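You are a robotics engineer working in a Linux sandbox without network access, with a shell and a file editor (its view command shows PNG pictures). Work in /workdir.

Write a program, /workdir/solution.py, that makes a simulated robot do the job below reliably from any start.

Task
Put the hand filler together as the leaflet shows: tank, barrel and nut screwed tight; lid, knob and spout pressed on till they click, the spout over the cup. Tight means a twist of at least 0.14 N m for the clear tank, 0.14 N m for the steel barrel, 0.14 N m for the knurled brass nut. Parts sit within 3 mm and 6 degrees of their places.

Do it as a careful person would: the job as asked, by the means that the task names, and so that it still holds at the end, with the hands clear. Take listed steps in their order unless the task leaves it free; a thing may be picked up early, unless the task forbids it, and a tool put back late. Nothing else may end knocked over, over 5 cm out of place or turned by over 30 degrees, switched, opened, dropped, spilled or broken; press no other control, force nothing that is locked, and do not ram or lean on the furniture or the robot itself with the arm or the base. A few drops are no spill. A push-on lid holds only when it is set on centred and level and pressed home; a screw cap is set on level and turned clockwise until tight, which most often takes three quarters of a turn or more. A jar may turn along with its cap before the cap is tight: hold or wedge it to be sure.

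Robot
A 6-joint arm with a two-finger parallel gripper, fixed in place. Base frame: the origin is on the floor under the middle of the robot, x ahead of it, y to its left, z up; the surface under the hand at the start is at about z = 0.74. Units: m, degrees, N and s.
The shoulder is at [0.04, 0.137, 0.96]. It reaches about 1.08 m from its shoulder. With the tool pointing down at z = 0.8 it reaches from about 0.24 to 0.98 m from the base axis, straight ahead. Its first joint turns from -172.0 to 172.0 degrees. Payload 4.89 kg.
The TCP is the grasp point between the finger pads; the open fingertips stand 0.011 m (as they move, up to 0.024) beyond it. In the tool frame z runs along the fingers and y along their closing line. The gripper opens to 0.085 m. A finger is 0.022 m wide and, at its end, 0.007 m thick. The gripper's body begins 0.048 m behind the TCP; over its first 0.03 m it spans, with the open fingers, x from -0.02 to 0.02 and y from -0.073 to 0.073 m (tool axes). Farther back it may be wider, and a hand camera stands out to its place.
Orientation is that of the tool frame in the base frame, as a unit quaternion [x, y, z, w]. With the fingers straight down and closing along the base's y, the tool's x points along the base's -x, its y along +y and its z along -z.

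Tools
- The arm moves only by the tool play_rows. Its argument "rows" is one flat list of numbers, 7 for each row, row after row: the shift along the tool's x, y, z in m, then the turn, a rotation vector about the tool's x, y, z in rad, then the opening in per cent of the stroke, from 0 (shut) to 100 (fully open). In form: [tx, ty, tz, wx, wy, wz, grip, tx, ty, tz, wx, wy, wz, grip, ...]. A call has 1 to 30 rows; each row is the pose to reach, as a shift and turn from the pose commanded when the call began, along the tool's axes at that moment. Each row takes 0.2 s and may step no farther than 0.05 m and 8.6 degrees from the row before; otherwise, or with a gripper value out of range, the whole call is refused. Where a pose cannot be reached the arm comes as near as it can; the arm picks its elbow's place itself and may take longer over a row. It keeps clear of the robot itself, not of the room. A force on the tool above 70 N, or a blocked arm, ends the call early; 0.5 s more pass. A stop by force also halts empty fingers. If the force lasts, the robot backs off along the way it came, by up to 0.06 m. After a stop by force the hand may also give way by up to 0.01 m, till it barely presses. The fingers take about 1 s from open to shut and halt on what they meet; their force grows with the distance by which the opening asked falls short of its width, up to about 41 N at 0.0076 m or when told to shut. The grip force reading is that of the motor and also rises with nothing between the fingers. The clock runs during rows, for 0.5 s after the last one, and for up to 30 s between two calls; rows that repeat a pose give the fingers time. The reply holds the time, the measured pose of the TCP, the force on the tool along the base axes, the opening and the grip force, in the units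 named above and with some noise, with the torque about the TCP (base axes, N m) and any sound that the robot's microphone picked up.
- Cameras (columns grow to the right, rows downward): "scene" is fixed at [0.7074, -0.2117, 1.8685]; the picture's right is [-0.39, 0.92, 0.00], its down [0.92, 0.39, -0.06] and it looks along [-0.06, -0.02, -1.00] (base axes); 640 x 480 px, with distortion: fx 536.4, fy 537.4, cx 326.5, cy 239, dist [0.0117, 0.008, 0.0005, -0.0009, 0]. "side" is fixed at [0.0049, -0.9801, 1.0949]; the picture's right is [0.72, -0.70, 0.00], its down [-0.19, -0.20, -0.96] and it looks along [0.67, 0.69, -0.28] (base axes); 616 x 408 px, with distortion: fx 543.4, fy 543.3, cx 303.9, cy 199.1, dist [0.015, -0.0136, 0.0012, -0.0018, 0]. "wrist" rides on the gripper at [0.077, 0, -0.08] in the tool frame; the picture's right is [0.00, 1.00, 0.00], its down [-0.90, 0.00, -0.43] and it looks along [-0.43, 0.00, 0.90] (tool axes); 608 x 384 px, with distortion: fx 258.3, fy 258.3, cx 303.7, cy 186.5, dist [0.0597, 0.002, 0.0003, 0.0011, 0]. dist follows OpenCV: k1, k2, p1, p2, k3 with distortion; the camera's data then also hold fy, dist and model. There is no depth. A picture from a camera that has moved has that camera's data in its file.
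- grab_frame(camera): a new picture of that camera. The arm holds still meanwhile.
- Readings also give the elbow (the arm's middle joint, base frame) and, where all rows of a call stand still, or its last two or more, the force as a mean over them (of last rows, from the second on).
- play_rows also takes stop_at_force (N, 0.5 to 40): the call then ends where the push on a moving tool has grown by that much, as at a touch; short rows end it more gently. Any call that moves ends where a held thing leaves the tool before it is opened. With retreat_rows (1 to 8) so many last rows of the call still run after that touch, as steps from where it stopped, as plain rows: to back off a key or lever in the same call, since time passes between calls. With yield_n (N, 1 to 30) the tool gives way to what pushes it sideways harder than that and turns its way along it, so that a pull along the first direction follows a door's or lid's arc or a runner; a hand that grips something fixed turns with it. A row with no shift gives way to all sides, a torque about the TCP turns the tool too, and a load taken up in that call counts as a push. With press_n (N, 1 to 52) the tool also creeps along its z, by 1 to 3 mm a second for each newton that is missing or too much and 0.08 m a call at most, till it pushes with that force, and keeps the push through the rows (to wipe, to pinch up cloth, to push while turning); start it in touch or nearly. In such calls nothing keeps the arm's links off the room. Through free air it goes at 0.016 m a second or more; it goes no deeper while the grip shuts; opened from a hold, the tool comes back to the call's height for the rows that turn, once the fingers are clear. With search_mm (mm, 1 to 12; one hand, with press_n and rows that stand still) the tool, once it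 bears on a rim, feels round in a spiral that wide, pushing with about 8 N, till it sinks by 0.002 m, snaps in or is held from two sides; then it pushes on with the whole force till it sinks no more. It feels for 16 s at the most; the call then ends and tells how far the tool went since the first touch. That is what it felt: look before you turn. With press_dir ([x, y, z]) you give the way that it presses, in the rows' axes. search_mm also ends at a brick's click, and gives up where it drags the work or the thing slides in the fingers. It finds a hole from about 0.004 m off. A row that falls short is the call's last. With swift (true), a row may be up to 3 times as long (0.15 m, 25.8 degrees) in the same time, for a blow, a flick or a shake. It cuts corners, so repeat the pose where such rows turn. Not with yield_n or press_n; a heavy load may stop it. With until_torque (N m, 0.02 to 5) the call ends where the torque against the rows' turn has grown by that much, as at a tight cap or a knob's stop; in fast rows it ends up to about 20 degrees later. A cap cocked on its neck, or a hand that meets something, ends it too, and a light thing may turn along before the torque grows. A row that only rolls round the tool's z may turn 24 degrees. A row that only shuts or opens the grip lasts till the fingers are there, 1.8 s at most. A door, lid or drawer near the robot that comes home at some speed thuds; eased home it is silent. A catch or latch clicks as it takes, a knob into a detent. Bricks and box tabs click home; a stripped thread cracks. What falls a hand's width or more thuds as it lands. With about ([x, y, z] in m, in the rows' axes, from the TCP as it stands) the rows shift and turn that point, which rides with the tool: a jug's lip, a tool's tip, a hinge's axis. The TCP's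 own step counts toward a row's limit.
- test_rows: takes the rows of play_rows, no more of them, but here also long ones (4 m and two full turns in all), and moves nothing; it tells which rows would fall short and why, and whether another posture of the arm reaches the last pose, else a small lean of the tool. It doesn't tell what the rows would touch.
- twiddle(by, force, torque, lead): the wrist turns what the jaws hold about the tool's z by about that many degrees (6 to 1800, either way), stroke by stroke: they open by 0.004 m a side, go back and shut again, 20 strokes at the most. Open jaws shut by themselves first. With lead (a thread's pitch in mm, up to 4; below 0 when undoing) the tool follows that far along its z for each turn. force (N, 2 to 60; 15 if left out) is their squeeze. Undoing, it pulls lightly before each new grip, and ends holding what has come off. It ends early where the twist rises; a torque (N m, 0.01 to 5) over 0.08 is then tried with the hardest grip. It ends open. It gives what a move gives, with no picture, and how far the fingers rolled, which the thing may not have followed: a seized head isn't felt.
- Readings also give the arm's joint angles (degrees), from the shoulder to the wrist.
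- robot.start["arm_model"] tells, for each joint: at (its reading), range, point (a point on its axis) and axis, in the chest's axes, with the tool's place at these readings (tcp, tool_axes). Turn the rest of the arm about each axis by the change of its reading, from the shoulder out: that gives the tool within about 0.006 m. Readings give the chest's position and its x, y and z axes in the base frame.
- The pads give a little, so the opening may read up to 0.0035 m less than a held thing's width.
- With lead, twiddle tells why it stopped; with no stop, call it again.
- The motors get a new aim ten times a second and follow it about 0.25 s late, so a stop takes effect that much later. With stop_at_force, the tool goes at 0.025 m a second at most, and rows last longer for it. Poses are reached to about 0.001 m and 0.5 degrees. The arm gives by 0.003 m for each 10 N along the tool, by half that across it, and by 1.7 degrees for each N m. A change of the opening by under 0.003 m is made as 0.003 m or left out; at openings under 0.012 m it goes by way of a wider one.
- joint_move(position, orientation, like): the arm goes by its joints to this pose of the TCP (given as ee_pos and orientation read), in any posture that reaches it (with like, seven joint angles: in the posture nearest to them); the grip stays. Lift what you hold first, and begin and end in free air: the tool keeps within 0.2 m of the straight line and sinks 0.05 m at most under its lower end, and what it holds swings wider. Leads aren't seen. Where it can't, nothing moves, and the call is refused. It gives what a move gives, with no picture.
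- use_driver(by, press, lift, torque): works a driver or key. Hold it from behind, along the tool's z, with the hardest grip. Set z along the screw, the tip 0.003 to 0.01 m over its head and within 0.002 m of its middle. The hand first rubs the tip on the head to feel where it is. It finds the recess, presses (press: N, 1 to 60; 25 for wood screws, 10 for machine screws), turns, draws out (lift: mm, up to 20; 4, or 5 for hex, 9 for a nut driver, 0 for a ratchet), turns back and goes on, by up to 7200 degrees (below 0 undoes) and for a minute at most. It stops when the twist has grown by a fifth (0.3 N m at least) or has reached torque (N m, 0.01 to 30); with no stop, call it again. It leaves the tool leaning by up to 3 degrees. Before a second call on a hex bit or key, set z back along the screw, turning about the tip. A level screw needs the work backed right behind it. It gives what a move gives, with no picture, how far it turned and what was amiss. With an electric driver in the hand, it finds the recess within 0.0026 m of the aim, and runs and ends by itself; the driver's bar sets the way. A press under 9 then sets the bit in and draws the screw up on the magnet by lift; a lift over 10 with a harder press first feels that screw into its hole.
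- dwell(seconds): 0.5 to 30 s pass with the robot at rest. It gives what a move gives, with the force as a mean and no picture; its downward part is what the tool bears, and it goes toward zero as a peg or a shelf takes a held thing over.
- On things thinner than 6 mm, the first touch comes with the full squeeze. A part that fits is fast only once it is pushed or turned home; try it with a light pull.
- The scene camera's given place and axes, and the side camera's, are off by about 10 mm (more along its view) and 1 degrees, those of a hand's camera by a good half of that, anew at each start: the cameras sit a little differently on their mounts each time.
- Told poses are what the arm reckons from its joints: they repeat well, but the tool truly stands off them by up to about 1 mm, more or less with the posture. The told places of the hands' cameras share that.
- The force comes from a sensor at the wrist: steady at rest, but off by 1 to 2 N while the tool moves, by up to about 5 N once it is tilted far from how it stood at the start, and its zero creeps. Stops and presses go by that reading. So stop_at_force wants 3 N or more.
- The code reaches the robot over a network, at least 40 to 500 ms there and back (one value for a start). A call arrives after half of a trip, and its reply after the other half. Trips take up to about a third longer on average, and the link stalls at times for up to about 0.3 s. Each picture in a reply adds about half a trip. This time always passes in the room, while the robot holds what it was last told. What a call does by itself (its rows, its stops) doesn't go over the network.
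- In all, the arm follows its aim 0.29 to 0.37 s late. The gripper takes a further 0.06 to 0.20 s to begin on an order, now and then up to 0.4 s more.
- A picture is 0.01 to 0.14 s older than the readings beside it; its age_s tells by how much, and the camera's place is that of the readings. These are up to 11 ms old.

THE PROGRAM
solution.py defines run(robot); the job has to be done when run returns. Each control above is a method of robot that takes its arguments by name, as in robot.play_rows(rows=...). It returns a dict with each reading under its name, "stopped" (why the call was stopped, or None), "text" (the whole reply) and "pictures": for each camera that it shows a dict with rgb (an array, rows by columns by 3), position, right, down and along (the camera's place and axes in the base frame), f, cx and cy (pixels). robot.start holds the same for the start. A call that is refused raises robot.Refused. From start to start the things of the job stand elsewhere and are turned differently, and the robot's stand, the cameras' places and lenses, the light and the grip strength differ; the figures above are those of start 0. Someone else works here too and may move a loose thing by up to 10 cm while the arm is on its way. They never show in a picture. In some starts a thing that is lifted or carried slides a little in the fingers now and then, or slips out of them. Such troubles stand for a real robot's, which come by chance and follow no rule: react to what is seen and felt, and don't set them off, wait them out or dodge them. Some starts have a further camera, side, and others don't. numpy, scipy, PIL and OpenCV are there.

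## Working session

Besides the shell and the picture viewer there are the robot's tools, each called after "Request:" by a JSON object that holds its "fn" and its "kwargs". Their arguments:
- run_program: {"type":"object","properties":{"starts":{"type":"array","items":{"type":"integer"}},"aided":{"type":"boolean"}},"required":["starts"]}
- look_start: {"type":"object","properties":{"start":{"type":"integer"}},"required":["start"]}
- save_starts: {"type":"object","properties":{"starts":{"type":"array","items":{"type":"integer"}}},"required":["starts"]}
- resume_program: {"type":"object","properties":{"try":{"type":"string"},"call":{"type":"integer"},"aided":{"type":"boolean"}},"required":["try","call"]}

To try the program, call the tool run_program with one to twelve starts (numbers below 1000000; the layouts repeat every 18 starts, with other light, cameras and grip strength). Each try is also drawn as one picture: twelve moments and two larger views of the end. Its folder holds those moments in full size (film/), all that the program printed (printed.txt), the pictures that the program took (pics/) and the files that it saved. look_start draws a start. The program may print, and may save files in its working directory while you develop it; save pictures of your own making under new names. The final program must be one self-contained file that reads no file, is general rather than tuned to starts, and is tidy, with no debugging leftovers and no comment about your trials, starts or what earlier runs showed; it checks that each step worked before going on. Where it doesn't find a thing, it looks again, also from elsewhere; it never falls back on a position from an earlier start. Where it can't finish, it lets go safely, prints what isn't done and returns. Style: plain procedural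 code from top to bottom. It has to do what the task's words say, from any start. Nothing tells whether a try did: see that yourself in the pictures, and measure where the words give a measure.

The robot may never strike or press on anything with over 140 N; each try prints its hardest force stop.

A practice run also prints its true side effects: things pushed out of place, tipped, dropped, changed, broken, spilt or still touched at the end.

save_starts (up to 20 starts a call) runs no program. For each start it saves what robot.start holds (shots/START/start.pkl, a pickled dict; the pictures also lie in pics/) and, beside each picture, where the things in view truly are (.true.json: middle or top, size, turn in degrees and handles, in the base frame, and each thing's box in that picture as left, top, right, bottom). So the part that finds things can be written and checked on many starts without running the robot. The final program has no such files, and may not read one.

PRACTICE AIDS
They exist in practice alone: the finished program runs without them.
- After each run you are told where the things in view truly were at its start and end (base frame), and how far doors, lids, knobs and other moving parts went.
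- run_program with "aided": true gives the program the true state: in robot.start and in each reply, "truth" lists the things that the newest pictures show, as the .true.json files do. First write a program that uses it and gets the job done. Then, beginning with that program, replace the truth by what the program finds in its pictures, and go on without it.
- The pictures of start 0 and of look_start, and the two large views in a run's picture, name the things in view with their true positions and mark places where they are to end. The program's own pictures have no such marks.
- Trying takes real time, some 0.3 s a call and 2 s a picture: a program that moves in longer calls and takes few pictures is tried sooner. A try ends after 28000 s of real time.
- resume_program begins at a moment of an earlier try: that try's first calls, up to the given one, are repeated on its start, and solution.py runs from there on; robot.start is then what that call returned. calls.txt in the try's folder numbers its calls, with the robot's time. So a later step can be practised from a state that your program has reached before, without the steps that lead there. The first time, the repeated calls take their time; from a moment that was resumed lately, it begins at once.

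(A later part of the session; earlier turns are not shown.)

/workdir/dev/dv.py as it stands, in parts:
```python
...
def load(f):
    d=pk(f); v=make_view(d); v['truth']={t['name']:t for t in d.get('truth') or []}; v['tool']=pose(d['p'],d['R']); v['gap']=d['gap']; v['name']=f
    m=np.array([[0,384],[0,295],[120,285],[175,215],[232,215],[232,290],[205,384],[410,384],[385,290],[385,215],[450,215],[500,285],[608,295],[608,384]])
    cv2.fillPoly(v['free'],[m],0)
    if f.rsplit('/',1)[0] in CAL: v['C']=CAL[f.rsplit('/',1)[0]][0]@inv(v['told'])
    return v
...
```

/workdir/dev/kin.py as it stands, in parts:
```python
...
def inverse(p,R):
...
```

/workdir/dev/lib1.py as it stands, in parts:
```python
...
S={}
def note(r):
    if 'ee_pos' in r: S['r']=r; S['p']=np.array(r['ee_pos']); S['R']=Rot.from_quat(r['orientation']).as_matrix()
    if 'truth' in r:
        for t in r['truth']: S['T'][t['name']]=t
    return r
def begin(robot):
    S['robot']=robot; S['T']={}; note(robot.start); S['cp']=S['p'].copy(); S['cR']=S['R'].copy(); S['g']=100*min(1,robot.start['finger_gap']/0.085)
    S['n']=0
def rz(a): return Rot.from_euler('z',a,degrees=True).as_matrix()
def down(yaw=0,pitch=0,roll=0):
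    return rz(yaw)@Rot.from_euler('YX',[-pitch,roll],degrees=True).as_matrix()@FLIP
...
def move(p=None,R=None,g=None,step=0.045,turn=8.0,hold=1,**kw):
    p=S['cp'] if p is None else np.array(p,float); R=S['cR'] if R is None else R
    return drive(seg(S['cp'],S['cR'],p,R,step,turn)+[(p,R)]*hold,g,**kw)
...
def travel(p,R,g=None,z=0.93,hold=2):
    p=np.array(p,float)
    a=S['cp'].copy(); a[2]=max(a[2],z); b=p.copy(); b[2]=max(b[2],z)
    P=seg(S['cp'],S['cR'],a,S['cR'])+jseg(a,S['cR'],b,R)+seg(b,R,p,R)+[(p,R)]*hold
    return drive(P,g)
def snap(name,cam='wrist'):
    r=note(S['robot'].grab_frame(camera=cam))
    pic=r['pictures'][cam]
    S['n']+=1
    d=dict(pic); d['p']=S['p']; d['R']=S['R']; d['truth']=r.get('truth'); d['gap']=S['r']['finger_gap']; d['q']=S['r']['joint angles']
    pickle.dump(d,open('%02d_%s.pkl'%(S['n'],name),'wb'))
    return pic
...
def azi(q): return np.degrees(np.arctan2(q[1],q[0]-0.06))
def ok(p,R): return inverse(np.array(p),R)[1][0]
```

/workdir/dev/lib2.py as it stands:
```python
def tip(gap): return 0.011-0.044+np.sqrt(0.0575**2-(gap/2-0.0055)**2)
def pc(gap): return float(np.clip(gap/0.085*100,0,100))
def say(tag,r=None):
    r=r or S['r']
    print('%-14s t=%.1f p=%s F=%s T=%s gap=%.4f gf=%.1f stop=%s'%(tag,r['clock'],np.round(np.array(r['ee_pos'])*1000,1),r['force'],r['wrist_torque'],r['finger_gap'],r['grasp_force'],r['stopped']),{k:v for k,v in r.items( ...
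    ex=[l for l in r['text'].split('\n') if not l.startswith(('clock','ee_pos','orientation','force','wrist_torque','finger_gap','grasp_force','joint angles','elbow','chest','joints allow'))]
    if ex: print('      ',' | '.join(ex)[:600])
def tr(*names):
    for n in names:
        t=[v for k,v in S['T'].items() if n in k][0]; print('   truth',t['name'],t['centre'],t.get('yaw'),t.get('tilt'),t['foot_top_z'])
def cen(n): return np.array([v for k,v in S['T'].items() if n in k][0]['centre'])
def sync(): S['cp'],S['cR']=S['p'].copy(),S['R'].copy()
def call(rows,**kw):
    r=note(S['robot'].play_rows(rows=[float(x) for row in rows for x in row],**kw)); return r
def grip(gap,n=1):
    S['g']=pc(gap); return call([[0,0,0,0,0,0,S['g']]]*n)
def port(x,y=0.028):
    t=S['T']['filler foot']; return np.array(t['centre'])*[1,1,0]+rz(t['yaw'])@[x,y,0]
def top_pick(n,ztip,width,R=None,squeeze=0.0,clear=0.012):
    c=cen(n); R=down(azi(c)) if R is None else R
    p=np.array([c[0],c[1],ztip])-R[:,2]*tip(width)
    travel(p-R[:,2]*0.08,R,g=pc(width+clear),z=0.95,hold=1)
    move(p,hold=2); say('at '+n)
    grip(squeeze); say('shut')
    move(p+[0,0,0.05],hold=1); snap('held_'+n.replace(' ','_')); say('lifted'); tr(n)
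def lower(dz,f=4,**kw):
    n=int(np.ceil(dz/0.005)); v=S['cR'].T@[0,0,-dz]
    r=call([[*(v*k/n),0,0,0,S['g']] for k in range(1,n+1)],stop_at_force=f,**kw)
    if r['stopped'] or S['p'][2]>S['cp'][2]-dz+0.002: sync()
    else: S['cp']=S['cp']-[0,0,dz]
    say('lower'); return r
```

```bash
cd /workdir; python - <<'E'
import pickle,numpy as np
np.set_printoptions(precision=4,suppress=True)
P=pickle.load(open('poses.pkl','rb'))
for k,T in P.items():
    if 'start10' in k[0]: print(k[1],T[:3,3],T[:3,2],T[:3,1])
print(pickle.load(open('cal.pkl','rb'))['runs/006_start10'])
E
cat runs/009_start10/calls.txt | tail -5
```

```text
yellow valve [0.5168 0.084  0.7453] [0. 0. 1.] [ 0.6428  0.766  -0.    ]
green strainer [0.7392 0.0856 0.7464] [-0. -0.  1.] [-0.2756  0.9613  0.    ]
brass spring [ 0.7559 -0.6099  0.7491] [-0. -0.  1.] [0.848  0.5299 0.    ]
piston [ 0.7243 -0.4794  0.7475] [0.0038 0.0015 1.    ] [ 0.9994 -0.0349 -0.0038]
orange drip cup [0.6492 0.0077 0.7456] [ 0. -0.  1.] [ 0.809  -0.5878 -0.    ]
red stop ring [ 0.6399 -0.6204  0.7393] [-0. -0.  1.] [0.7431 0.6691 0.    ]
clear tank [0.7159 0.1561 0.745 ] [ 0. -0.  1.] [ 0.9962 -0.0872 -0.    ]
black tank lid [0.5884 0.1049 0.745 ] [ 0. -0.  1.] [ 0.8829  0.4695 -0.    ]
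steel barrel [ 0.7033 -0.4365  0.7622] [0.998  0.0619 0.0085] [-0.0619  0.9981  0.0001]
knurled brass nut [ 0.4737 -0.3725  0.7391] [ 0. -0.  1.] [ 0.454 -0.891 -0.   ]
black palm knob [ 0.5627 -0.5208  0.745 ] [-0.  0.  1.] [-0.9205 -0.3907 -0.    ]
white spout [ 0.721  -0.5592  0.7448] [-0.  0.  1.] [ 0.9991 -0.0436  0.    ]
(array([[ 1.    , -0.0037,  0.0033,  0.0023],
       [ 0.0036,  1.    ,  0.0036, -0.0032],
       [-0.0033, -0.0036,  1.    ,  0.002 ],
       [ 0.    ,  0.    ,  0.    ,  1.    ]]), array([[ 0.996 , -0.0893,  0.    ,  0.5846],
       [ 0.0893,  0.996 ,  0.    , -0.1939],
       [ 0.    ,  0.    ,  1.    ,  0.7381],
       [ 0.    ,  0.    ,  0.    ,  1.    ]]))
20 31.8 s play_rows
21 31.8 s grab_frame
22 33.3 s play_rows
23 34.7 s play_rows
24 34.8 s grab_frame
```

View /workdir/runs/009_start10/film.png

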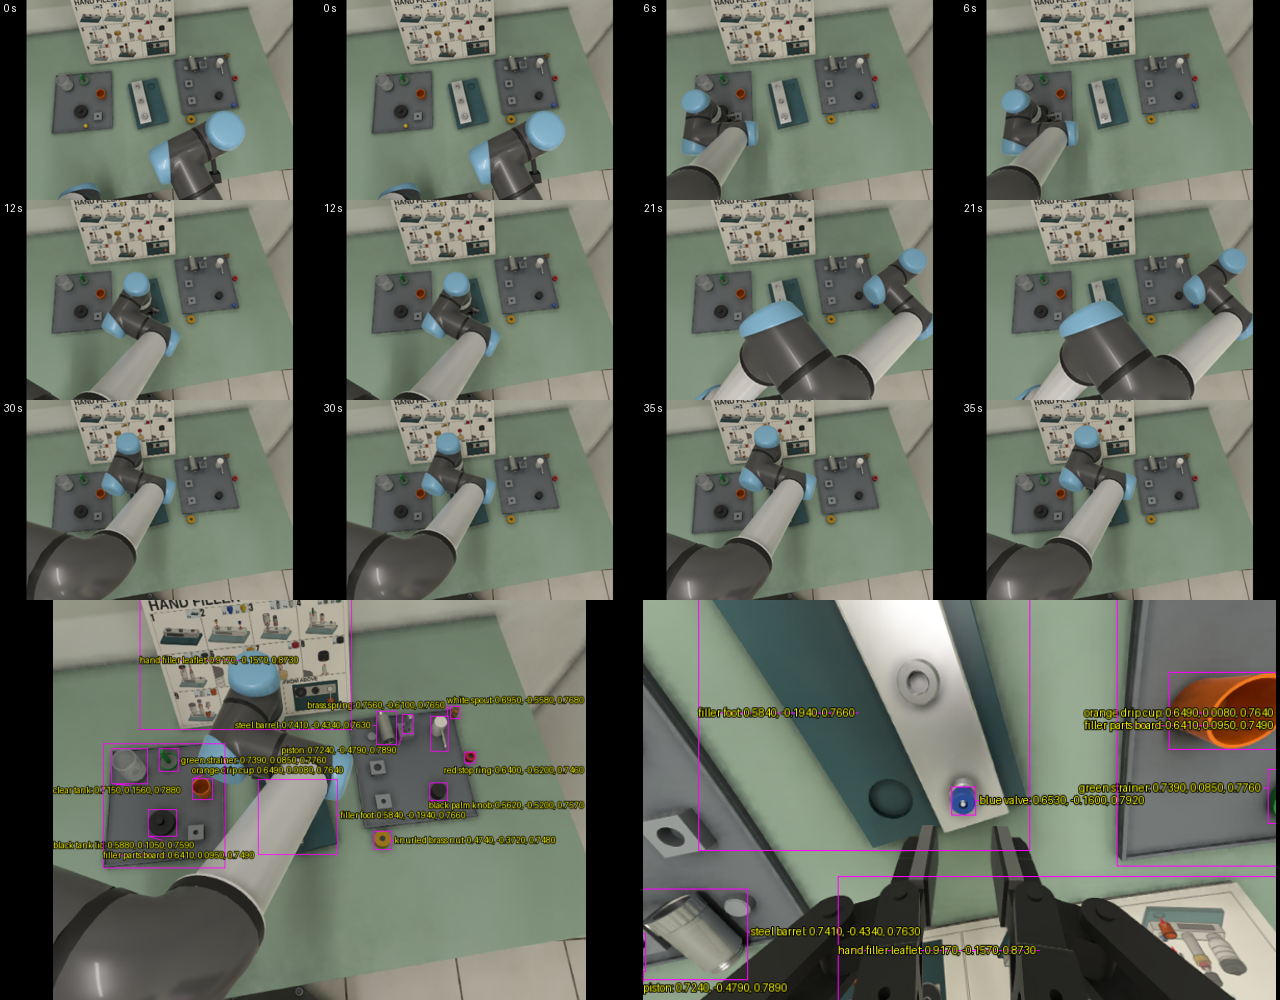

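```bash
cd /workdir; cat > exp.py <<'E'
def run(robot):
    begin(robot)
    snap('s','scene')
    a=np.array([0.998,0.0619,0]); o=np.array([0.7033,-0.4365,0.7625])
    R=down(3.5); c=o+a*0.056; p=c+[0,0,-0.009+tip(0.031)]
    travel(p+[0,0,0.08],R,g=pc(0.042),z=0.93); move(p,hold=2); say('at barrel'); grip(0); say('shut')
    move(p+[0,0,0.09]); snap('held'); tr('barrel'); say('lifted')
    # lay down at staging, thread end toward the robot
    s=np.array([0.42,-0.02,0.7565]); R2=down(3.5+150)
    if not ok(s+[0,0,0.02],R2): print('not ok')
    travel(s+[0,0,-0.009+tip(0.031)+0.008],R2,z=0.9); lower(0.012); grip(0.045); move(S['cp']+[0,0,0.06]); snap('laid'); tr('barrel')
    a=rz(150)@a; c=cen('barrel')+a*0.018
    R=down(np.degrees(np.arctan2(-a[1],-a[0])),45); p=c+R[:,2]*(0.008-tip(0.031))
    travel(p-R[:,2]*0.06,R,z=0.85); move(p,hold=2); say('at'); grip(0); say('shut')
    move(p+[0,0,0.09]); snap('held45'); tr('barrel'); say('lifted')
    Q=Rot.from_rotvec(np.cross(a,[0,0,1])*np.pi/2).as_matrix(); R3=Q@R
    print('R3 z',R3[:,2])
    R3=rz(180)@R3
    print(ok(p+[0,0,0.1],R3),np.degrees(inverse(p+[0,0,0.1],R3)[0]),np.degrees(inverse(p+[0,0,0.1],rz(180)@R3)[0]))
    R3=rz(180)@R3
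    b=np.array([0.45,-0.02,0.74]); p3=b+[0,0,0.0565]+R3[:,2]*(0.008-tip(0.031))
    travel(p3+[0,0,0.01],R3,z=0.87); snap('stand'); tr('barrel'); lower(0.016); grip(0.05); move(S['cp']-R3[:,2]*0.06); snap('stood'); tr('barrel')
    top_pick('barrel',0.74+0.052,0.031)
    q=port(0); R=down(azi(q))
    travel(q+[0,0,0.792+0.052+0.004+tip(0.031)],R,z=0.9); say('over'); snap('over'); tr('barrel')
    lower(0.02); snap('in'); tr('barrel')
E
cat dev/kin.py dev/lib1.py dev/lib2.py exp.py > solution.py; sed -i "s/{k:v for k,v in r.items() if k not in.*$/'')/" dev/lib2.py; sed -i "s/'chest','joints allow'))\]/'chest','joints allow','stopped'))]/; s/r\['stopped'\]),''/(r['stopped'] or '')[:70]),''/" dev/lib2.py;  cat dev/kin.py dev/lib1.py dev/lib2.py exp.py > solution.py; python -c "import solution"
```

```text
(no output)
```

Request:
{"fn": "resume_program", "kwargs": {"try": "009_start10", "call": 24, "aided": true}}

```text
start 10: the program crashed; ended at 43 s after 6 calls; force stops 0; side effects: fp barrel is still touched; picture: runs/010_start10/film.png
truly, at the start (base frame, m): filler foot middle [0.584, -0.194, 0.766], turned 5.0 degrees; yellow valve middle [0.516, 0.084, 0.755], turned -40.0 degrees; blue valve middle [0.507, -0.572, 0.755], turned -2.0 degrees; green strainer middle [0.739, 0.085, 0.776], turned 16.0 degrees; brass spring middle [0.756, -0.61, 0.765], turned -58.0 degrees; piston middle [0.724, -0.479, 0.789], turned -92.0 degrees; red stop ring middle [0.64, -0.62, 0.746], turned -48.0 degrees; orange drip cup middle [0.649, 0.008, 0.764], turned -126.0 degrees; clear tank middle [0.715, 0.156, 0.788], turned -94.0 degrees; black tank lid middle [0.588, 0.105, 0.759], turned -62.0 degrees; steel barrel middle [0.741, -0.434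, 0.763], turned -176.0 degrees; knurled brass nut middle [0.474, -0.372, 0.748], turned -153.0 degrees; black palm knob middle [0.562, -0.52, 0.757], turned 113.0 degrees; white spout middle [0.695, -0.558, 0.768], turned -92.0 degrees; filler fittings board middle [0.639, -0.475, 0.755], turned -92.0 degrees
truly, at the end (base frame, m): filler foot middle [0.584, -0.194, 0.766], turned 5.0 degrees; yellow valve middle [0.51, -0.172, 0.792], turned -72.0 degrees; blue valve middle [0.653, -0.16, 0.792], turned 35.0 degrees; green strainer middle [0.739, 0.085, 0.776], turned 16.0 degrees; brass spring middle [0.756, -0.61, 0.765], turned -58.0 degrees; piston middle [0.724, -0.479, 0.789], turned -92.0 degrees; red stop ring middle [0.64, -0.62, 0.746], turned -48.0 degrees; orange drip cup middle [0.649, 0.008, 0.764], turned -126.0 degrees; clear tank middle [0.715, 0.156, 0.788], turned -94.0 degrees; black tank lid middle [0.588, 0.105, 0.759], turned -62.0 degrees; steel barrel middle [0.741, -0.434, 0.852], turned -172.0 degrees; knurled brass nut middle [0.474, -0.372, 0.748], turned -153.0 degrees; black palm knob middle [0.562, -0.52, 0.757], turned 113.0 degrees; white spout middle [0.695, -0.558, 0.768], turned -92.0 degrees; filler fittings board middle [0.639, -0.475, 0.755], turned -92.0 degrees; hand filler leaflet middle [0.917, -0.157, 0.873], turned -91.0 degrees
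at barrel      t=40.0 p=[ 759.4 -433.4  777.2] F=[0.1, -0.4, 0.3] T=[0.02, 0.0, 0.02] gap=0.0422 gf=0.0 stop= 
       mean force: [0.17, -0.54, -0.14]
shut           t=41.4 p=[ 759.5 -433.3  777.4] F=[0.2, 0.0, 0.4] T=[0.04, -0.03, 0.01] gap=0.0307 gf=28.3 stop= 
       mean force: [-0.01, -0.1, 0.48]
   truth steel barrel [0.741, -0.434, 0.852] -171.0 89 [0.835, 0.87]
lifted         t=42.8 p=[ 759.6 -433.2  866.7] F=[0.0, -0.4, -2.7] T=[0.06, -0.06, 0.01] gap=0.0307 gf=28.9 stop= 
not ok
Traceback (most recent call last):
  File "solution.py", line 125, in run
    travel(s+[0,0,-0.009+tip(0.031)+0.008],R2,z=0.9); lower(0.012); grip(0.045); move(S['cp']+[0,0,0.06]); snap('laid'); tr('barrel')
    ~~~~~~^^^^^^^^^^^^^^^^^^^^^^^^^^^^^^^^^^^^^^^^^^
  File "solution.py", line 70, in travel
    P=seg(S['cp'],S['cR'],a,S['cR'])+jseg(a,S['cR'],b,R)+seg(b,R,p,R)+[(p,R)]*hold
                                     ~~~~^^^^^^^^^^^^^^^
  File "solution.py", line 60, in jseg
    assert ok[0],('unreachable',p,np.degrees(q1))
           ~~^^^
AssertionError: ('unreachable', array([ 0.42, -0.02,  0.9 ]), array([[ -24.9972,  -10.6247,  137.5702,  126.9455,   90.    , -178.4972]]))
```

```bash
cd /workdir; sed -i 's/3.5+150/3.5+130/; s/rz(150)@a/rz(130)@a/' exp.py;  cat dev/kin.py dev/lib1.py dev/lib2.py exp.py > solution.py
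```

```text
(no output)
```

Request:
{"fn": "resume_program", "kwargs": {"try": "009_start10", "call": 24, "aided": true}}

```text
start 10: the program crashed; ended at 53 s after 11 calls; force stops 0; side effects: none; picture: runs/011_start10/film.png
truly, at the start (base frame, m): filler foot middle [0.584, -0.194, 0.766], turned 5.0 degrees; yellow valve middle [0.516, 0.084, 0.755], turned -40.0 degrees; blue valve middle [0.507, -0.572, 0.755], turned -2.0 degrees; green strainer middle [0.739, 0.085, 0.776], turned 16.0 degrees; brass spring middle [0.756, -0.61, 0.765], turned -58.0 degrees; piston middle [0.724, -0.479, 0.789], turned -92.0 degrees; red stop ring middle [0.64, -0.62, 0.746], turned -48.0 degrees; orange drip cup middle [0.649, 0.008, 0.764], turned -126.0 degrees; clear tank middle [0.715, 0.156, 0.788], turned -94.0 degrees; black tank lid middle [0.588, 0.105, 0.759], turned -62.0 degrees; steel barrel middle [0.741, -0.434, 0.763], turned -176.0 degrees; knurled brass nut middle [0.474, -0.372, 0.748], turned -153.0 degrees; black palm knob middle [0.562, -0.52, 0.757], turned 113.0 degrees; white spout middle [0.695, -0.558, 0.768], turned -92.0 degrees; filler fittings board middle [0.639, -0.475, 0.755], turned -92.0 degrees
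truly, at the end (base frame, m): filler foot middle [0.584, -0.194, 0.766], turned 5.0 degrees; yellow valve middle [0.51, -0.172, 0.792], turned -72.0 degrees; blue valve middle [0.653, -0.16, 0.792], turned 35.0 degrees; green strainer middle [0.739, 0.085, 0.776], turned 16.0 degrees; brass spring middle [0.756, -0.61, 0.765], turned -58.0 degrees; piston middle [0.724, -0.479, 0.789], turned -92.0 degrees; red stop ring middle [0.64, -0.62, 0.746], turned -48.0 degrees; orange drip cup middle [0.649, 0.008, 0.764], turned -126.0 degrees; clear tank middle [0.715, 0.156, 0.788], turned -94.0 degrees; black tank lid middle [0.588, 0.105, 0.759], turned -62.0 degrees; steel barrel middle [0.432, -0.031, 0.756], turned 50.0 degrees; knurled brass nut middle [0.474, -0.372, 0.748], turned -153.0 degrees; black palm knob middle [0.562, -0.52, 0.757], turned 113.0 degrees; white spout middle [0.695, -0.558, 0.768], turned -92.0 degrees; filler parts board middle [0.641, 0.095, 0.749], turned -94.0 degrees
at barrel      t=40.0 p=[ 759.5 -433.4  777. ] F=[-0.1, -0.4, 0.5] T=[0.02, -0.03, 0.02] gap=0.0422 gf=0.1 stop= 
       mean force: [0.17, -0.52, -0.13]
shut           t=41.4 p=[ 759.5 -433.4  777.1] F=[0.2, -0.3, 0.6] T=[0.04, -0.02, 0.0] gap=0.0307 gf=28.7 stop= 
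       mean force: [0.08, -0.28, 0.48]
   truth steel barrel [0.742, -0.434, 0.853] -140.0 89 [0.835, 0.87]
lifted         t=42.8 p=[ 760.  -433.1  866.6] F=[0.0, -0.4, -2.9] T=[0.05, -0.06, 0.02] gap=0.0307 gf=28.6 stop= 
lower          t=49.6 p=[419.6 -21.  772.1] F=[-0.1, -0.4, -2.3] T=[0.08, 0.03, 0.02] gap=0.0307 gf=28.9 stop=stopped in row 3: the force on the tool changed by as much as was aske 
   truth steel barrel [0.432, -0.031, 0.756] 50.0 91 [0.736, 0.776]
Traceback (most recent call last):
  File "solution.py", line 128, in run
    travel(p-R[:,2]*0.06,R,z=0.85); move(p,hold=2); say('at'); grip(0); say('shut')
    ~~~~~~^^^^^^^^^^^^^^^^^^^^^^^^
  File "solution.py", line 70, in travel
    P=seg(S['cp'],S['cR'],a,S['cR'])+jseg(a,S['cR'],b,R)+seg(b,R,p,R)+[(p,R)]*hold
                                     ~~~~^^^^^^^^^^^^^^^
  File "solution.py", line 60, in jseg
    assert ok[0],('unreachable',p,np.degrees(q1))
           ~~^^^
AssertionError: ('unreachable', array([0.3828, 0.0208, 0.85  ]), array([[  2.9894,  20.4245, 162.4844, 215.9425, 122.4938,  39.5624]]))
```

```bash
cd /workdir; python - <<'E'
s=open('exp.py').read()
s=s.replace("s=np.array([0.42,-0.02,0.7565])","s=np.array([0.45,-0.26,0.7565])").replace('3.5+130','3.5+60').replace('rz(130)@a','rz(60)@a')
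s=s.replace("b=np.array([0.45,-0.02,0.74])","b=np.array([0.42,-0.22,0.74])")
open('exp.py','w').write(s)
E
cat dev/kin.py dev/lib1.py dev/lib2.py exp.py > solution.py; python - <<'E'
from solution import *
a=rz(60)@np.array([0.998,0.0619,0]); c=np.array([0.45,-0.26,0.7565])
R=down(np.degrees(np.arctan2(-a[1],-a[0])),45); print(R[:,2],a)
for p in (c,c-R[:,2]*0.08,c+[0,0,0.1]): print(np.degrees(inverse(p,R)[0]))
Q=Rot.from_rotvec(np.cross(a,[0,0,1])*np.pi/2).as_matrix(); R3=Q@R
for p in (np.array([0.42,-0.22,0.8]),np.array([0.42,-0.22,0.87])): print(np.degrees(inverse(p,R3)[0]))
E
```

```text
[-0.315  -0.6331 -0.7071] [0.4454 0.8952 0.    ]
[[-29.1627  36.7392 127.6865 167.1345 134.9359  86.1677]]
[[-22.2284  27.1137 125.071  147.9736 134.8447  95.9607]]
[[-29.1627  21.1453 127.1248 150.9789 134.9359  86.1677]]
[[-69.3633  21.1805 125.8625 112.7997  58.8142  37.2604]]
[[-69.3633  12.2743 122.8764 100.9074  58.8142  37.2604]]
```

Request:
{"fn": "resume_program", "kwargs": {"try": "009_start10", "call": 24, "aided": true}}

```text
start 10: the program ran to its end; ended at 85 s after 31 calls; force stops 0; side effects: fp barrel is still touched; picture: runs/012_start10/film.png
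truly, at the start (base frame, m): filler foot middle [0.584, -0.194, 0.766], turned 5.0 degrees; yellow valve middle [0.516, 0.084, 0.755], turned -40.0 degrees; blue valve middle [0.507, -0.572, 0.755], turned -2.0 degrees; green strainer middle [0.739, 0.085, 0.776], turned 16.0 degrees; brass spring middle [0.756, -0.61, 0.765], turned -58.0 degrees; piston middle [0.724, -0.479, 0.789], turned -92.0 degrees; red stop ring middle [0.64, -0.62, 0.746], turned -48.0 degrees; orange drip cup middle [0.649, 0.008, 0.764], turned -126.0 degrees; clear tank middle [0.715, 0.156, 0.788], turned -94.0 degrees; black tank lid middle [0.588, 0.105, 0.759], turned -62.0 degrees; steel barrel middle [0.741, -0.434, 0.763], turned -176.0 degrees; knurled brass nut middle [0.474, -0.372, 0.748], turned -153.0 degrees; black palm knob middle [0.562, -0.52, 0.757], turned 113.0 degrees; white spout middle [0.695, -0.558, 0.768], turned -92.0 degrees; filler fittings board middle [0.639, -0.475, 0.755], turned -92.0 degrees
truly, at the end (base frame, m): filler foot middle [0.584, -0.194, 0.766], turned 5.0 degrees; yellow valve middle [0.51, -0.172, 0.792], turned -72.0 degrees; blue valve middle [0.653, -0.16, 0.792], turned 36.0 degrees; green strainer middle [0.739, 0.085, 0.776], turned 16.0 degrees; brass spring middle [0.756, -0.61, 0.765], turned -58.0 degrees; piston middle [0.724, -0.479, 0.789], turned -92.0 degrees; red stop ring middle [0.64, -0.62, 0.746], turned -48.0 degrees; orange drip cup middle [0.649, 0.008, 0.764], turned -126.0 degrees; clear tank middle [0.715, 0.156, 0.788], turned -94.0 degrees; black tank lid middle [0.588, 0.105, 0.759], turned -62.0 degrees; steel barrel middle [0.582, -0.166, 0.828], turned -89.0 degrees; knurled brass nut middle [0.474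, -0.372, 0.748], turned -153.0 degrees; black palm knob middle [0.562, -0.52, 0.757], turned 113.0 degrees; white spout middle [0.695, -0.558, 0.768], turned -92.0 degrees; filler parts board middle [0.641, 0.095, 0.749], turned -94.0 degrees; hand filler leaflet middle [0.917, -0.157, 0.873], turned -91.0 degrees
    t=41.4 p=[ 759.8 -433.4  777.3] F=[0.3, -0.2, 0.5] T=[0.05, -0.03, 0.0] gap=0.0307 gf=28.7 stop= 
       mean force: [0.09, -0.2, 0.44]
   truth steel barrel [0.742, -0.434, 0.852] 170.0 89 [0.835, 0.869]
lifted         t=42.8 p=[ 759.9 -433.3  866.4] F=[0.1, -0.4, -2.8] T=[0.06, -0.05, 0.01] gap=0.0307 gf=28.6 stop= 
lower          t=48.5 p=[ 449.9 -261.1  771. ] F=[-0.2, -0.2, -2.6] T=[0.08, -0.05, 0.05] gap=0.0307 gf=28.9 stop=stopped in row 3: the force on the tool changed by as much as was aske 
   truth steel barrel [0.444, -0.277, 0.756] -20.0 91 [0.736, 0.776]
at             t=59.8 p=[ 460.2 -246.   774.3] F=[5.3, 14.5, 18.5] T=[0.3, -0.45, 0.19] gap=0.0454 gf=0.6 stop= 
       mean force: [4.28, 12.04, 16.57]
shut           t=61.4 p=[ 459.5 -246.3  771.1] F=[4.7, 14.4, 11.2] T=[0.24, -0.4, 0.8] gap=0.0301 gf=28.7 stop= 
       mean force: [5.07, 14.07, 14.67]
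   truth steel barrel [0.44, -0.282, 0.842] -20.0 92 [0.82, 0.863]
lifted         t=62.8 p=[ 456.6 -250.7  857.4] F=[0.1, -0.8, -1.5] T=[0.29, -0.06, -0.06] gap=0.0301 gf=28.6 stop= 
R3 z [ 0.3149  0.633  -0.7072]
True [[-27.7725  19.7721 125.9679 147.061  134.9774 -91.8686]] [[-66.626   18.0727 115.8    101.0524  57.3018  39.9493]]
   truth steel barrel [0.421, -0.217, 0.783] -101.0 8 [0.742, 0.824]
lower          t=68.7 p=[ 415.5 -229.6  815.4] F=[0.0, -0.9, -3.2] T=[0.05, -0.05, 0.11] gap=0.0301 gf=28.9 stop=stopped in row 3: the force on the tool changed by as much as was aske 
   truth steel barrel [0.418, -0.222, 0.778] -101.0 0 [0.74, 0.817]
at barrel      t=77.6 p=[ 417.4 -222.   815.5] F=[0.0, -0.6, 0.0] T=[0.07, 0.0, 0.02] gap=0.0429 gf=0.1 stop= 
       mean force: [0.71, -1.1, -0.34]
shut           t=79.0 p=[ 417.3 -222.1  815.5] F=[-0.4, -0.9, 0.2] T=[0.1, -0.03, 0.04] gap=0.0304 gf=28.2 stop= 
       mean force: [-0.11, -0.8, 0.16]
lifted         t=80.4 p=[ 417.4 -222.7  865.9] F=[0.2, -0.4, -2.7] T=[0.05, 0.05, 0.02] gap=0.0304 gf=29.0 stop= 
   truth steel barrel [0.418, -0.223, 0.829] -101.0 0 [0.79, 0.867]
over           t=83.1 p=[ 580.7 -166.4  872.3] F=[0.2, -0.7, -2.5] T=[0.1, 0.04, 0.01] gap=0.0304 gf=28.7 stop= 
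       mean force: [0.61, -0.59, -2.72]
   truth steel barrel [0.582, -0.167, 0.835] -87.0 0 [0.797, 0.874]
lower          t=84.6 p=[ 580.7 -165.9  865.5] F=[0.5, -0.8, -2.2] T=[0.14, -0.03, 0.07] gap=0.0304 gf=29.1 stop=stopped in row 4: the force on the tool changed by as much as was aske 
   truth steel barrel [0.582, -0.166, 0.828] -89.0 0 [0.79, 0.867]
```

```bash
cd /workdir; tail -3 runs/012_start10/calls.txt; cat > exp.py <<'E'
def run(robot):
    begin(robot); S['g']=0
    snap('s','scene')
    for k in range(3):
        r=note(robot.twiddle(by=360,force=20,torque=0.2,lead=2)); say('twiddle'); sync(); snap('tw'); tr('barrel')
E
cat dev/kin.py dev/lib1.py dev/lib2.py exp.py > solution.py; sed -i 's/^    S\[.robot.\]=robot; S\[.T.\]={}; note(robot.start)/    S["robot"]=robot; S["T"]={}; note(robot.start if "ee_pos" in robot.start else robot.dwell(seconds=0.5))/; s/robot.start\[.finger_gap.\]/S["r"]["finger_gap"]/' dev/lib1.py; grep -n "def begin" -A3 dev/lib1.py; cat dev/kin.py dev/lib1.py dev/lib2.py exp.py > solution.py
```

```text
53 83.2 s grab_frame
54 84.6 s play_rows
55 84.7 s grab_frame
9:def begin(robot):
10-    S["robot"]=robot; S["T"]={}; note(robot.start if "ee_pos" in robot.start else robot.dwell(seconds=0.5)); S['cp']=S['p'].copy(); S['cR']=S['R'].copy(); S['g']=100*min(1,S["r"]["finger_gap"]/0.085)
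11-    S['n']=0
12-def rz(a): return Rot.from_euler('z',a,degrees=True).as_matrix()
```

Request:
{"fn": "resume_program", "kwargs": {"try": "012_start10", "call": 55, "aided": true}}

```text
start 10: the program ran to its end; ended at 166 s after 7 calls; force stops 0; side effects: none; picture: runs/013_start10/film.png
truly, at the start (base frame, m): filler foot middle [0.584, -0.194, 0.766], turned 5.0 degrees; yellow valve middle [0.516, 0.084, 0.755], turned -40.0 degrees; blue valve middle [0.507, -0.572, 0.755], turned -2.0 degrees; green strainer middle [0.739, 0.085, 0.776], turned 16.0 degrees; brass spring middle [0.756, -0.61, 0.765], turned -58.0 degrees; piston middle [0.724, -0.479, 0.789], turned -92.0 degrees; red stop ring middle [0.64, -0.62, 0.746], turned -48.0 degrees; orange drip cup middle [0.649, 0.008, 0.764], turned -126.0 degrees; clear tank middle [0.715, 0.156, 0.788], turned -94.0 degrees; black tank lid middle [0.588, 0.105, 0.759], turned -62.0 degrees; steel barrel middle [0.741, -0.434, 0.763], turned -176.0 degrees; knurled brass nut middle [0.474, -0.372, 0.748], turned -153.0 degrees; black palm knob middle [0.562, -0.52, 0.757], turned 113.0 degrees; white spout middle [0.695, -0.558, 0.768], turned -92.0 degrees; filler fittings board middle [0.639, -0.475, 0.755], turned -92.0 degrees
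truly, at the end (base frame, m): filler foot middle [0.584, -0.194, 0.766], turned 5.0 degrees; yellow valve middle [0.51, -0.172, 0.792], turned -72.0 degrees; blue valve middle [0.653, -0.16, 0.792], turned 36.0 degrees; green strainer middle [0.739, 0.085, 0.776], turned 16.0 degrees; brass spring middle [0.756, -0.61, 0.765], turned -58.0 degrees; piston middle [0.724, -0.479, 0.789], turned -92.0 degrees; red stop ring middle [0.64, -0.62, 0.746], turned -48.0 degrees; orange drip cup middle [0.649, 0.008, 0.764], turned -126.0 degrees; clear tank middle [0.715, 0.156, 0.788], turned -94.0 degrees; black tank lid middle [0.588, 0.105, 0.759], turned -62.0 degrees; steel barrel middle [0.582, -0.166, 0.821], turned 98.0 degrees; knurled brass nut middle [0.474, -0.372, 0.748], turned -153.0 degrees; black palm knob middle [0.562, -0.52, 0.757], turned 113.0 degrees; white spout middle [0.695, -0.558, 0.768], turned -92.0 degrees; filler parts board middle [0.641, 0.095, 0.749], turned -94.0 degrees; hand filler leaflet middle [0.917, -0.157, 0.873], turned -91.0 degrees
twiddle        t=116.1 p=[ 581.8 -166.2  862.7] F=[0.4, -0.7, -0.1] T=[0.07, 0.05, 0.04] gap=0.0467 gf=0.0 stop= 
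       mean force: [0.31, -0.69, -0.12] | fingers rolled: 360.0 | strokes: 4
   truth steel barrel [0.582, -0.166, 0.825] -89.0 0 [0.787, 0.864]
twiddle        t=147.7 p=[ 581.9 -166.3  860.7] F=[0.3, -0.3, 0.2] T=[0.02, 0.04, 0.05] gap=0.0467 gf=0.1 stop= 
       mean force: [0.21, -0.37, -0.02] | fingers rolled: 360.0 | strokes: 4
   truth steel barrel [0.582, -0.166, 0.822] -91.0 0 [0.784, 0.861]
twiddle        t=165.4 p=[ 581.9 -167.1  859.3] F=[0.1, -0.6, -0.1] T=[0.08, 0.03, 0.03] gap=0.0454 gf=0.0 stop=the twist at the wrist rose to the torque asked for 
       mean force: [0.16, -0.39, -0.18] | fingers rolled: 121.0 | strokes: 3
   truth steel barrel [0.582, -0.166, 0.821] 98.0 0 [0.782, 0.859]
```

```bash
cd /workdir; cat > exp.py <<'E'
def run(robot):
    begin(robot)
    move(S['cp']+[0,0,0.08]); snap('s','scene'); snap('s','side')
    top_pick('tank',0.746+0.085-0.022,0.052)
    q=port(-0.072); R=down(azi(q))
    travel(q+[0,0,0.802+0.063+0.004+tip(0.052)],R,z=0.97); say('over'); snap('over'); tr('tank')
    lower(0.025); snap('in'); tr('tank')
    r=note(robot.twiddle(by=1200,force=20,torque=0.2,lead=3)); say('twiddle'); sync(); snap('tw'); tr('tank'); S['g']=pc(r['finger_gap'])
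    move(S['cp']+[0,0,0.08]); snap('s','scene')
    top_pick('spring',0.750+0.030-0.009,0.017,R=down(-41,0))
    q=port(0); R=down(azi(q)+90)
    travel(q+[0,0,0.859+0.021+0.004+tip(0.017)],R,z=0.97); say('over'); snap('over'); tr('spring')
    lower(0.023); snap('in'); tr('spring')
    grip(0.026); move(S['cp']+[0,0,0.05]); snap('after'); tr('spring')
    top_pick('strainer',0.746+0.060-0.012,0.011)
    q=port(-0.072); R=down(azi(q))
    travel(q+[0,0,0.867+0.048+0.004+tip(0.011)],R,z=0.99); say('over'); snap('over'); tr('strainer')
    lower(0.075); snap('in'); tr('strainer')
    grip(0.018); move(S['cp']+[0,0,0.05]); snap('after'); tr('strainer')
E
cat dev/kin.py dev/lib1.py dev/lib2.py exp.py > solution.py; tail -1 runs/013_start10/calls.txt
```

```text
62 165.5 s grab_frame
```

Request:
{"fn": "resume_program", "kwargs": {"try": "013_start10", "call": 62, "aided": true}}

```text
start 10: the program crashed; ended at 261 s after 16 calls; force stops 0; side effects: none; picture: runs/014_start10/film.png
truly, at the start (base frame, m): filler foot middle [0.584, -0.194, 0.766], turned 5.0 degrees; yellow valve middle [0.516, 0.084, 0.755], turned -40.0 degrees; blue valve middle [0.507, -0.572, 0.755], turned -2.0 degrees; green strainer middle [0.739, 0.085, 0.776], turned 16.0 degrees; brass spring middle [0.756, -0.61, 0.765], turned -58.0 degrees; piston middle [0.724, -0.479, 0.789], turned -92.0 degrees; red stop ring middle [0.64, -0.62, 0.746], turned -48.0 degrees; orange drip cup middle [0.649, 0.008, 0.764], turned -126.0 degrees; clear tank middle [0.715, 0.156, 0.788], turned -94.0 degrees; black tank lid middle [0.588, 0.105, 0.759], turned -62.0 degrees; steel barrel middle [0.741, -0.434, 0.763], turned -176.0 degrees; knurled brass nut middle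 [0.474, -0.372, 0.748], turned -153.0 degrees; black palm knob middle [0.562, -0.52, 0.757], turned 113.0 degrees; white spout middle [0.695, -0.558, 0.768], turned -92.0 degrees; filler fittings board middle [0.639, -0.475, 0.755], turned -92.0 degrees
truly, at the end (base frame, m): filler foot middle [0.584, -0.194, 0.766], turned 5.0 degrees; yellow valve middle [0.51, -0.172, 0.792], turned -72.0 degrees; blue valve middle [0.653, -0.16, 0.792], turned 36.0 degrees; green strainer middle [0.739, 0.085, 0.776], turned 16.0 degrees; brass spring middle [0.756, -0.61, 0.765], turned -58.0 degrees; piston middle [0.724, -0.479, 0.789], turned -92.0 degrees; red stop ring middle [0.64, -0.62, 0.746], turned -48.0 degrees; orange drip cup middle [0.649, 0.008, 0.764], turned -126.0 degrees; clear tank middle [0.51, -0.173, 0.825], turned 60.0 degrees; black tank lid middle [0.588, 0.105, 0.759], turned -62.0 degrees; steel barrel middle [0.582, -0.166, 0.821], turned 98.0 degrees; knurled brass nut middle [0.474, -0.372, 0.748], turned -153.0 degrees; black palm knob middle [0.562, -0.52, 0.757], turned 113.0 degrees; white spout middle [0.695, -0.558, 0.768], turned -92.0 degrees; filler parts board middle [0.641, 0.095, 0.749], turned -94.0 degrees; filler fittings board middle [0.639, -0.475, 0.755], turned -92.0 degrees
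at tank        t=173.9 p=[716.2 155.8 829.4] F=[0.6, -0.5, 0.0] T=[0.06, 0.06, 0.02] gap=0.0646 gf=0.2 stop= 
       mean force: [0.74, -0.54, -0.39]
shut           t=176.2 p=[716.1 155.9 829.6] F=[0.5, -0.7, 0.1] T=[0.09, 0.05, 0.03] gap=0.0506 gf=28.3 stop= 
       mean force: [0.41, -0.63, 0.11]
lifted         t=177.6 p=[716.1 155.5 879.5] F=[0.3, -0.3, -0.9] T=[0.01, 0.05, 0.01] gap=0.0506 gf=28.2 stop= 
   truth clear tank [0.715, 0.156, 0.838] -94.0 0 [0.796, 0.881]
over           t=181.9 p=[ 509.4 -172.   890.1] F=[0.5, -0.7, -0.7] T=[0.07, 0.07, 0.04] gap=0.0506 gf=28.7 stop= 
       mean force: [0.58, -1.14, -1.32]
   truth clear tank [0.509, -0.171, 0.849] -128.0 0 [0.806, 0.891]
lower          t=183.8 p=[ 510.4 -172.4  873.9] F=[-0.3, -0.6, 0.6] T=[0.06, 0.01, 0.02] gap=0.0506 gf=28.1 stop=stopped in row 5: the force on the tool changed by as much as was aske 
   truth clear tank [0.51, -0.173, 0.832] -126.0 0 [0.79, 0.875]
twiddle        t=259.6 p=[ 510.5 -173.   868. ] F=[0.2, -0.5, -0.3] T=[0.06, 0.03, 0.02] gap=0.0752 gf=0.0 stop=the twist at the wrist rose to the torque asked for 
       mean force: [0.14, -0.64, -0.36] | fingers rolled: 890.0 | strokes: 8
   truth clear tank [0.51, -0.173, 0.825] 60.0 0 [0.782, 0.867]
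Traceback (most recent call last):
  File "solution.py", line 124, in run
    top_pick('spring',0.750+0.030-0.009,0.017,R=down(-41,0))
    ~~~~~~~~^^^^^^^^^^^^^^^^^^^^^^^^^^^^^^^^^^^^^^^^^^^^^^^^
  File "solution.py", line 105, in top_pick
    travel(p-R[:,2]*0.08,R,g=pc(width+clear),z=0.95,hold=1)
    ~~~~~~^^^^^^^^^^^^^^^^^^^^^^^^^^^^^^^^^^^^^^^^^^^^^^^^^
  File "solution.py", line 70, in travel
    P=seg(S['cp'],S['cR'],a,S['cR'])+jseg(a,S['cR'],b,R)+seg(b,R,p,R)+[(p,R)]*hold
                                     ~~~~^^^^^^^^^^^^^^^
  File "solution.py", line 60, in jseg
    assert ok[0],('unreachable',p,np.degrees(q1))
           ~~^^^
AssertionError: ('unreachable', array([ 0.756, -0.61 ,  0.95 ]), array([[-49.5576,  74.121 ,   0.    ,  74.121 ,  90.    ,  -8.5576]]))
```

```bash
cd /workdir; cat > exp.py <<'E'
def run(robot):
    begin(robot)
    snap('s','scene'); snap('s','side')
    top_pick('spring',0.750+0.030-0.007,0.017,R=down(-41,20))
    d=S['p']-cen('spring'); print(d)
    q=port(0); R=down(azi(q),20); d=rz(azi(q)+41)@d
    travel(q+[0,0,0.859+0.015+0.004]+d,R,z=0.97); say('over'); snap('over'); tr('spring')
    lower(0.021); snap('in'); tr('spring')
    grip(0.026); move(S['cp']+[0,0,0.05]); snap('after'); tr('spring')
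    top_pick('strainer',0.746+0.060-0.012,0.011)
    q=port(-0.072); R=down(azi(q))
    travel(q+[0,0,0.867+0.048+0.004+tip(0.011)],R,z=0.99); say('over'); snap('over'); tr('strainer')
    lower(0.075); snap('in'); tr('strainer')
    grip(0.018); move(S['cp']+[0,0,0.05]); snap('after'); tr('strainer')
    top_pick('piston',0.830-0.016,0.012)
    move(S['cp']+[0,0,0.05]); snap('held')
    q=port(0); R=down(azi(q))
    travel(q+[0,0,0.859+0.066+0.004+tip(0.012)],R,z=0.99); say('over'); snap('over'); tr('piston')
    lower(0.06); snap('in'); tr('piston')
    grip(0.022); move(S['cp']+[0,0,0.05]); snap('after'); tr('piston','spring')
E
cat dev/kin.py dev/lib1.py dev/lib2.py exp.py > solution.py; tail -1 runs/014_start10/calls.txt
```

```text
78 261.2 s grab_frame
```

Request:
{"fn": "resume_program", "kwargs": {"try": "014_start10", "call": 78, "aided": true}}

```text
start 10: the program ran to its end; ended at 317 s after 40 calls; force stops 0; side effects: none; picture: runs/015_start10/film.png
truly, at the start (base frame, m): filler foot middle [0.584, -0.194, 0.766], turned 5.0 degrees; yellow valve middle [0.516, 0.084, 0.755], turned -40.0 degrees; blue valve middle [0.507, -0.572, 0.755], turned -2.0 degrees; green strainer middle [0.739, 0.085, 0.776], turned 16.0 degrees; brass spring middle [0.756, -0.61, 0.765], turned -58.0 degrees; piston middle [0.724, -0.479, 0.789], turned -92.0 degrees; red stop ring middle [0.64, -0.62, 0.746], turned -48.0 degrees; orange drip cup middle [0.649, 0.008, 0.764], turned -126.0 degrees; clear tank middle [0.715, 0.156, 0.788], turned -94.0 degrees; black tank lid middle [0.588, 0.105, 0.759], turned -62.0 degrees; steel barrel middle [0.741, -0.434, 0.763], turned -176.0 degrees; knurled brass nut middle [0.474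, -0.372, 0.748], turned -153.0 degrees; black palm knob middle [0.562, -0.52, 0.757], turned 113.0 degrees; white spout middle [0.695, -0.558, 0.768], turned -92.0 degrees; filler fittings board middle [0.639, -0.475, 0.755], turned -92.0 degrees
truly, at the end (base frame, m): filler foot middle [0.584, -0.194, 0.766], turned 5.0 degrees; yellow valve middle [0.51, -0.172, 0.792], turned -72.0 degrees; blue valve middle [0.653, -0.16, 0.792], turned 36.0 degrees; green strainer middle [0.51, -0.173, 0.836], turned -12.0 degrees; brass spring middle [0.582, -0.166, 0.811], turned -16.0 degrees; piston middle [0.581, -0.166, 0.867], turned -74.0 degrees; red stop ring middle [0.64, -0.62, 0.746], turned -48.0 degrees; orange drip cup middle [0.649, 0.008, 0.764], turned -126.0 degrees; clear tank middle [0.51, -0.173, 0.825], turned 60.0 degrees; black tank lid middle [0.588, 0.105, 0.759], turned -62.0 degrees; steel barrel middle [0.582, -0.166, 0.821], turned 98.0 degrees; knurled brass nut middle [0.474, -0.372, 0.748], turned -153.0 degrees; black palm knob middle [0.562, -0.52, 0.757], turned 113.0 degrees; white spout middle [0.695, -0.558, 0.768], turned -92.0 degrees; filler parts board middle [0.641, 0.095, 0.749], turned -94.0 degrees; hand filler leaflet middle [0.917, -0.157, 0.873], turned -91.0 degrees
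0.07] gap=0.0166 gf=29.4 stop= 
       mean force: [0.32, -0.76, -0.41]
   truth brass spring [0.581, -0.166, 0.878] -34.0 1 [0.863, 0.893]
lower          t=277.0 p=[ 574.4 -162.9  888.3] F=[-0.1, -0.8, -0.1] T=[0.08, -0.04, 0.06] gap=0.0166 gf=29.0 stop= 
   truth brass spring [0.581, -0.165, 0.857] -34.0 1 [0.842, 0.872]
   truth brass spring [0.582, -0.166, 0.811] -16.0 0 [0.796, 0.826]
at strainer    t=285.0 p=[737.7  85.7 818.2] F=[0.1, -0.8, 0.0] T=[0.12, 0.03, 0.03] gap=0.0224 gf=0.0 stop= 
       mean force: [0.7, -0.6, -0.59]
shut           t=286.4 p=[737.7  85.7 818.3] F=[0.3, -0.8, -0.1] T=[0.1, 0.04, 0.04] gap=0.0122 gf=28.5 stop= 
       mean force: [0.28, -0.64, -0.09]
lifted         t=287.8 p=[738.2  85.5 868. ] F=[0.1, -0.5, -0.9] T=[0.03, 0.03, 0.03] gap=0.0122 gf=28.7 stop= 
   truth green strainer [0.739, 0.085, 0.826] 16.0 0 [0.796, 0.856]
over           t=291.9 p=[ 509.8 -172.4  943.4] F=[-0.2, -0.7, 0.0] T=[0.08, -0.02, 0.05] gap=0.0122 gf=28.6 stop= 
       mean force: [0.17, -0.88, -0.49]
   truth green strainer [0.51, -0.172, 0.901] -12.0 0 [0.871, 0.931]
lower          t=295.9 p=[ 509.5 -172.4  878.5] F=[0.2, -0.8, 0.8] T=[0.04, 0.01, 0.04] gap=0.0122 gf=29.4 stop=stopped in row 15: the force on the tool changed by as much as was ask 
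   truth green strainer [0.51, -0.173, 0.836] -12.0 0 [0.806, 0.866]
   truth green strainer [0.51, -0.173, 0.836] -12.0 0 [0.806, 0.866]
at piston      t=303.7 p=[ 724.6 -478.8  840.3] F=[0.0, -0.5, -0.2] T=[0.03, 0.01, 0.03] gap=0.0237 gf=0.0 stop= 
       mean force: [0.36, -0.83, -0.54]
shut           t=305.1 p=[ 724.6 -478.8  840.3] F=[0.2, -0.6, -0.3] T=[0.06, 0.02, 0.03] gap=0.0115 gf=28.5 stop= 
       mean force: [0.24, -0.43, -0.21]
lifted         t=306.5 p=[ 724.  -478.6  889.7] F=[-0.3, -0.7, -1.4] T=[0.06, -0.04, 0.01] gap=0.0115 gf=28.9 stop= 
   truth piston [0.724, -0.479, 0.839] -92.0 0 [0.798, 0.88]
over           t=311.8 p=[ 581.2 -165.6  954.1] F=[0.2, -0.8, -1.1] T=[0.08, 0.03, -0.01] gap=0.0115 gf=28.3 stop= 
       mean force: [0.26, -0.82, -1.41]
   truth piston [0.581, -0.166, 0.903] -74.0 0 [0.862, 0.944]
lower          t=314.4 p=[ 581.6 -165.8  918.6] F=[0.7, -0.8, 0.6] T=[0.02, 0.04, 0.04] gap=0.0115 gf=28.9 stop=stopped in row 9: the force on the tool changed by as much as was aske 
   truth piston [0.581, -0.166, 0.867] -74.0 0 [0.826, 0.908]
   truth piston [0.581, -0.166, 0.867] -74.0 0 [0.826, 0.908]
   truth brass spring [0.582, -0.166, 0.811] -16.0 0 [0.796, 0.826]
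```

```bash
cd /workdir; cat >> dev/lib2.py <<'E'
def ramp(step=0.0015,fmax=32,n=14):
    for k in range(n):
        v=S['cR'].T@[0,0,-step]
        r=call([[*v,0,0,0,S['g']]]*3); S['cp']=S['cp']-[0,0,step]
        ex=[l for l in r['text'].split('\n') if not l.startswith(('clock','ee_pos','orientation','force','wrist_torque','finger_gap','grasp_force','joint angles','elbow','chest','joints allow','mean'))]
        print('    ramp z %.1f F %s %s'%(S['p'][2]*1000,r['force'],ex or ''))
        if r['force'][2]>fmax: break
E
cat > exp.py <<'E'
def run(robot):
    begin(robot)
    snap('s','scene'); snap('s','side')
    top_pick('lid',0.746+0.0145,0.016)
    q=port(-0.072); R=down(azi(q))
    travel(q+[0,0,0.867+0.0145+0.004+tip(0.016)],R,z=0.97); snap('over'); tr('lid')
    lower(0.02); snap('in'); tr('lid')
    ramp(); snap('in'); tr('lid')
    grip(0.026); move(S['cp']+[0,0,0.06]); snap('after'); tr('lid')
    top_pick('nut',0.740+0.004,0.038)
    q=port(0); R=down(azi(q)+30)
    travel(q+[0,0,0.908+0.004+0.004+tip(0.038)],R,z=0.99); snap('over'); tr('nut')
    lower(0.07); snap('in'); tr('nut','piston')
    r=note(robot.twiddle(by=1200,force=20,torque=0.2,lead=3)); say('twiddle'); sync(); snap('tw'); tr('nut','piston'); S['g']=pc(r['finger_gap'])
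    move(S['cp']+[0,0,0.08]); snap('s','scene')
E
cat dev/kin.py dev/lib1.py dev/lib2.py exp.py > solution.py; tail -1 runs/015_start10/calls.txt
```

```text
118 317.2 s grab_frame
```

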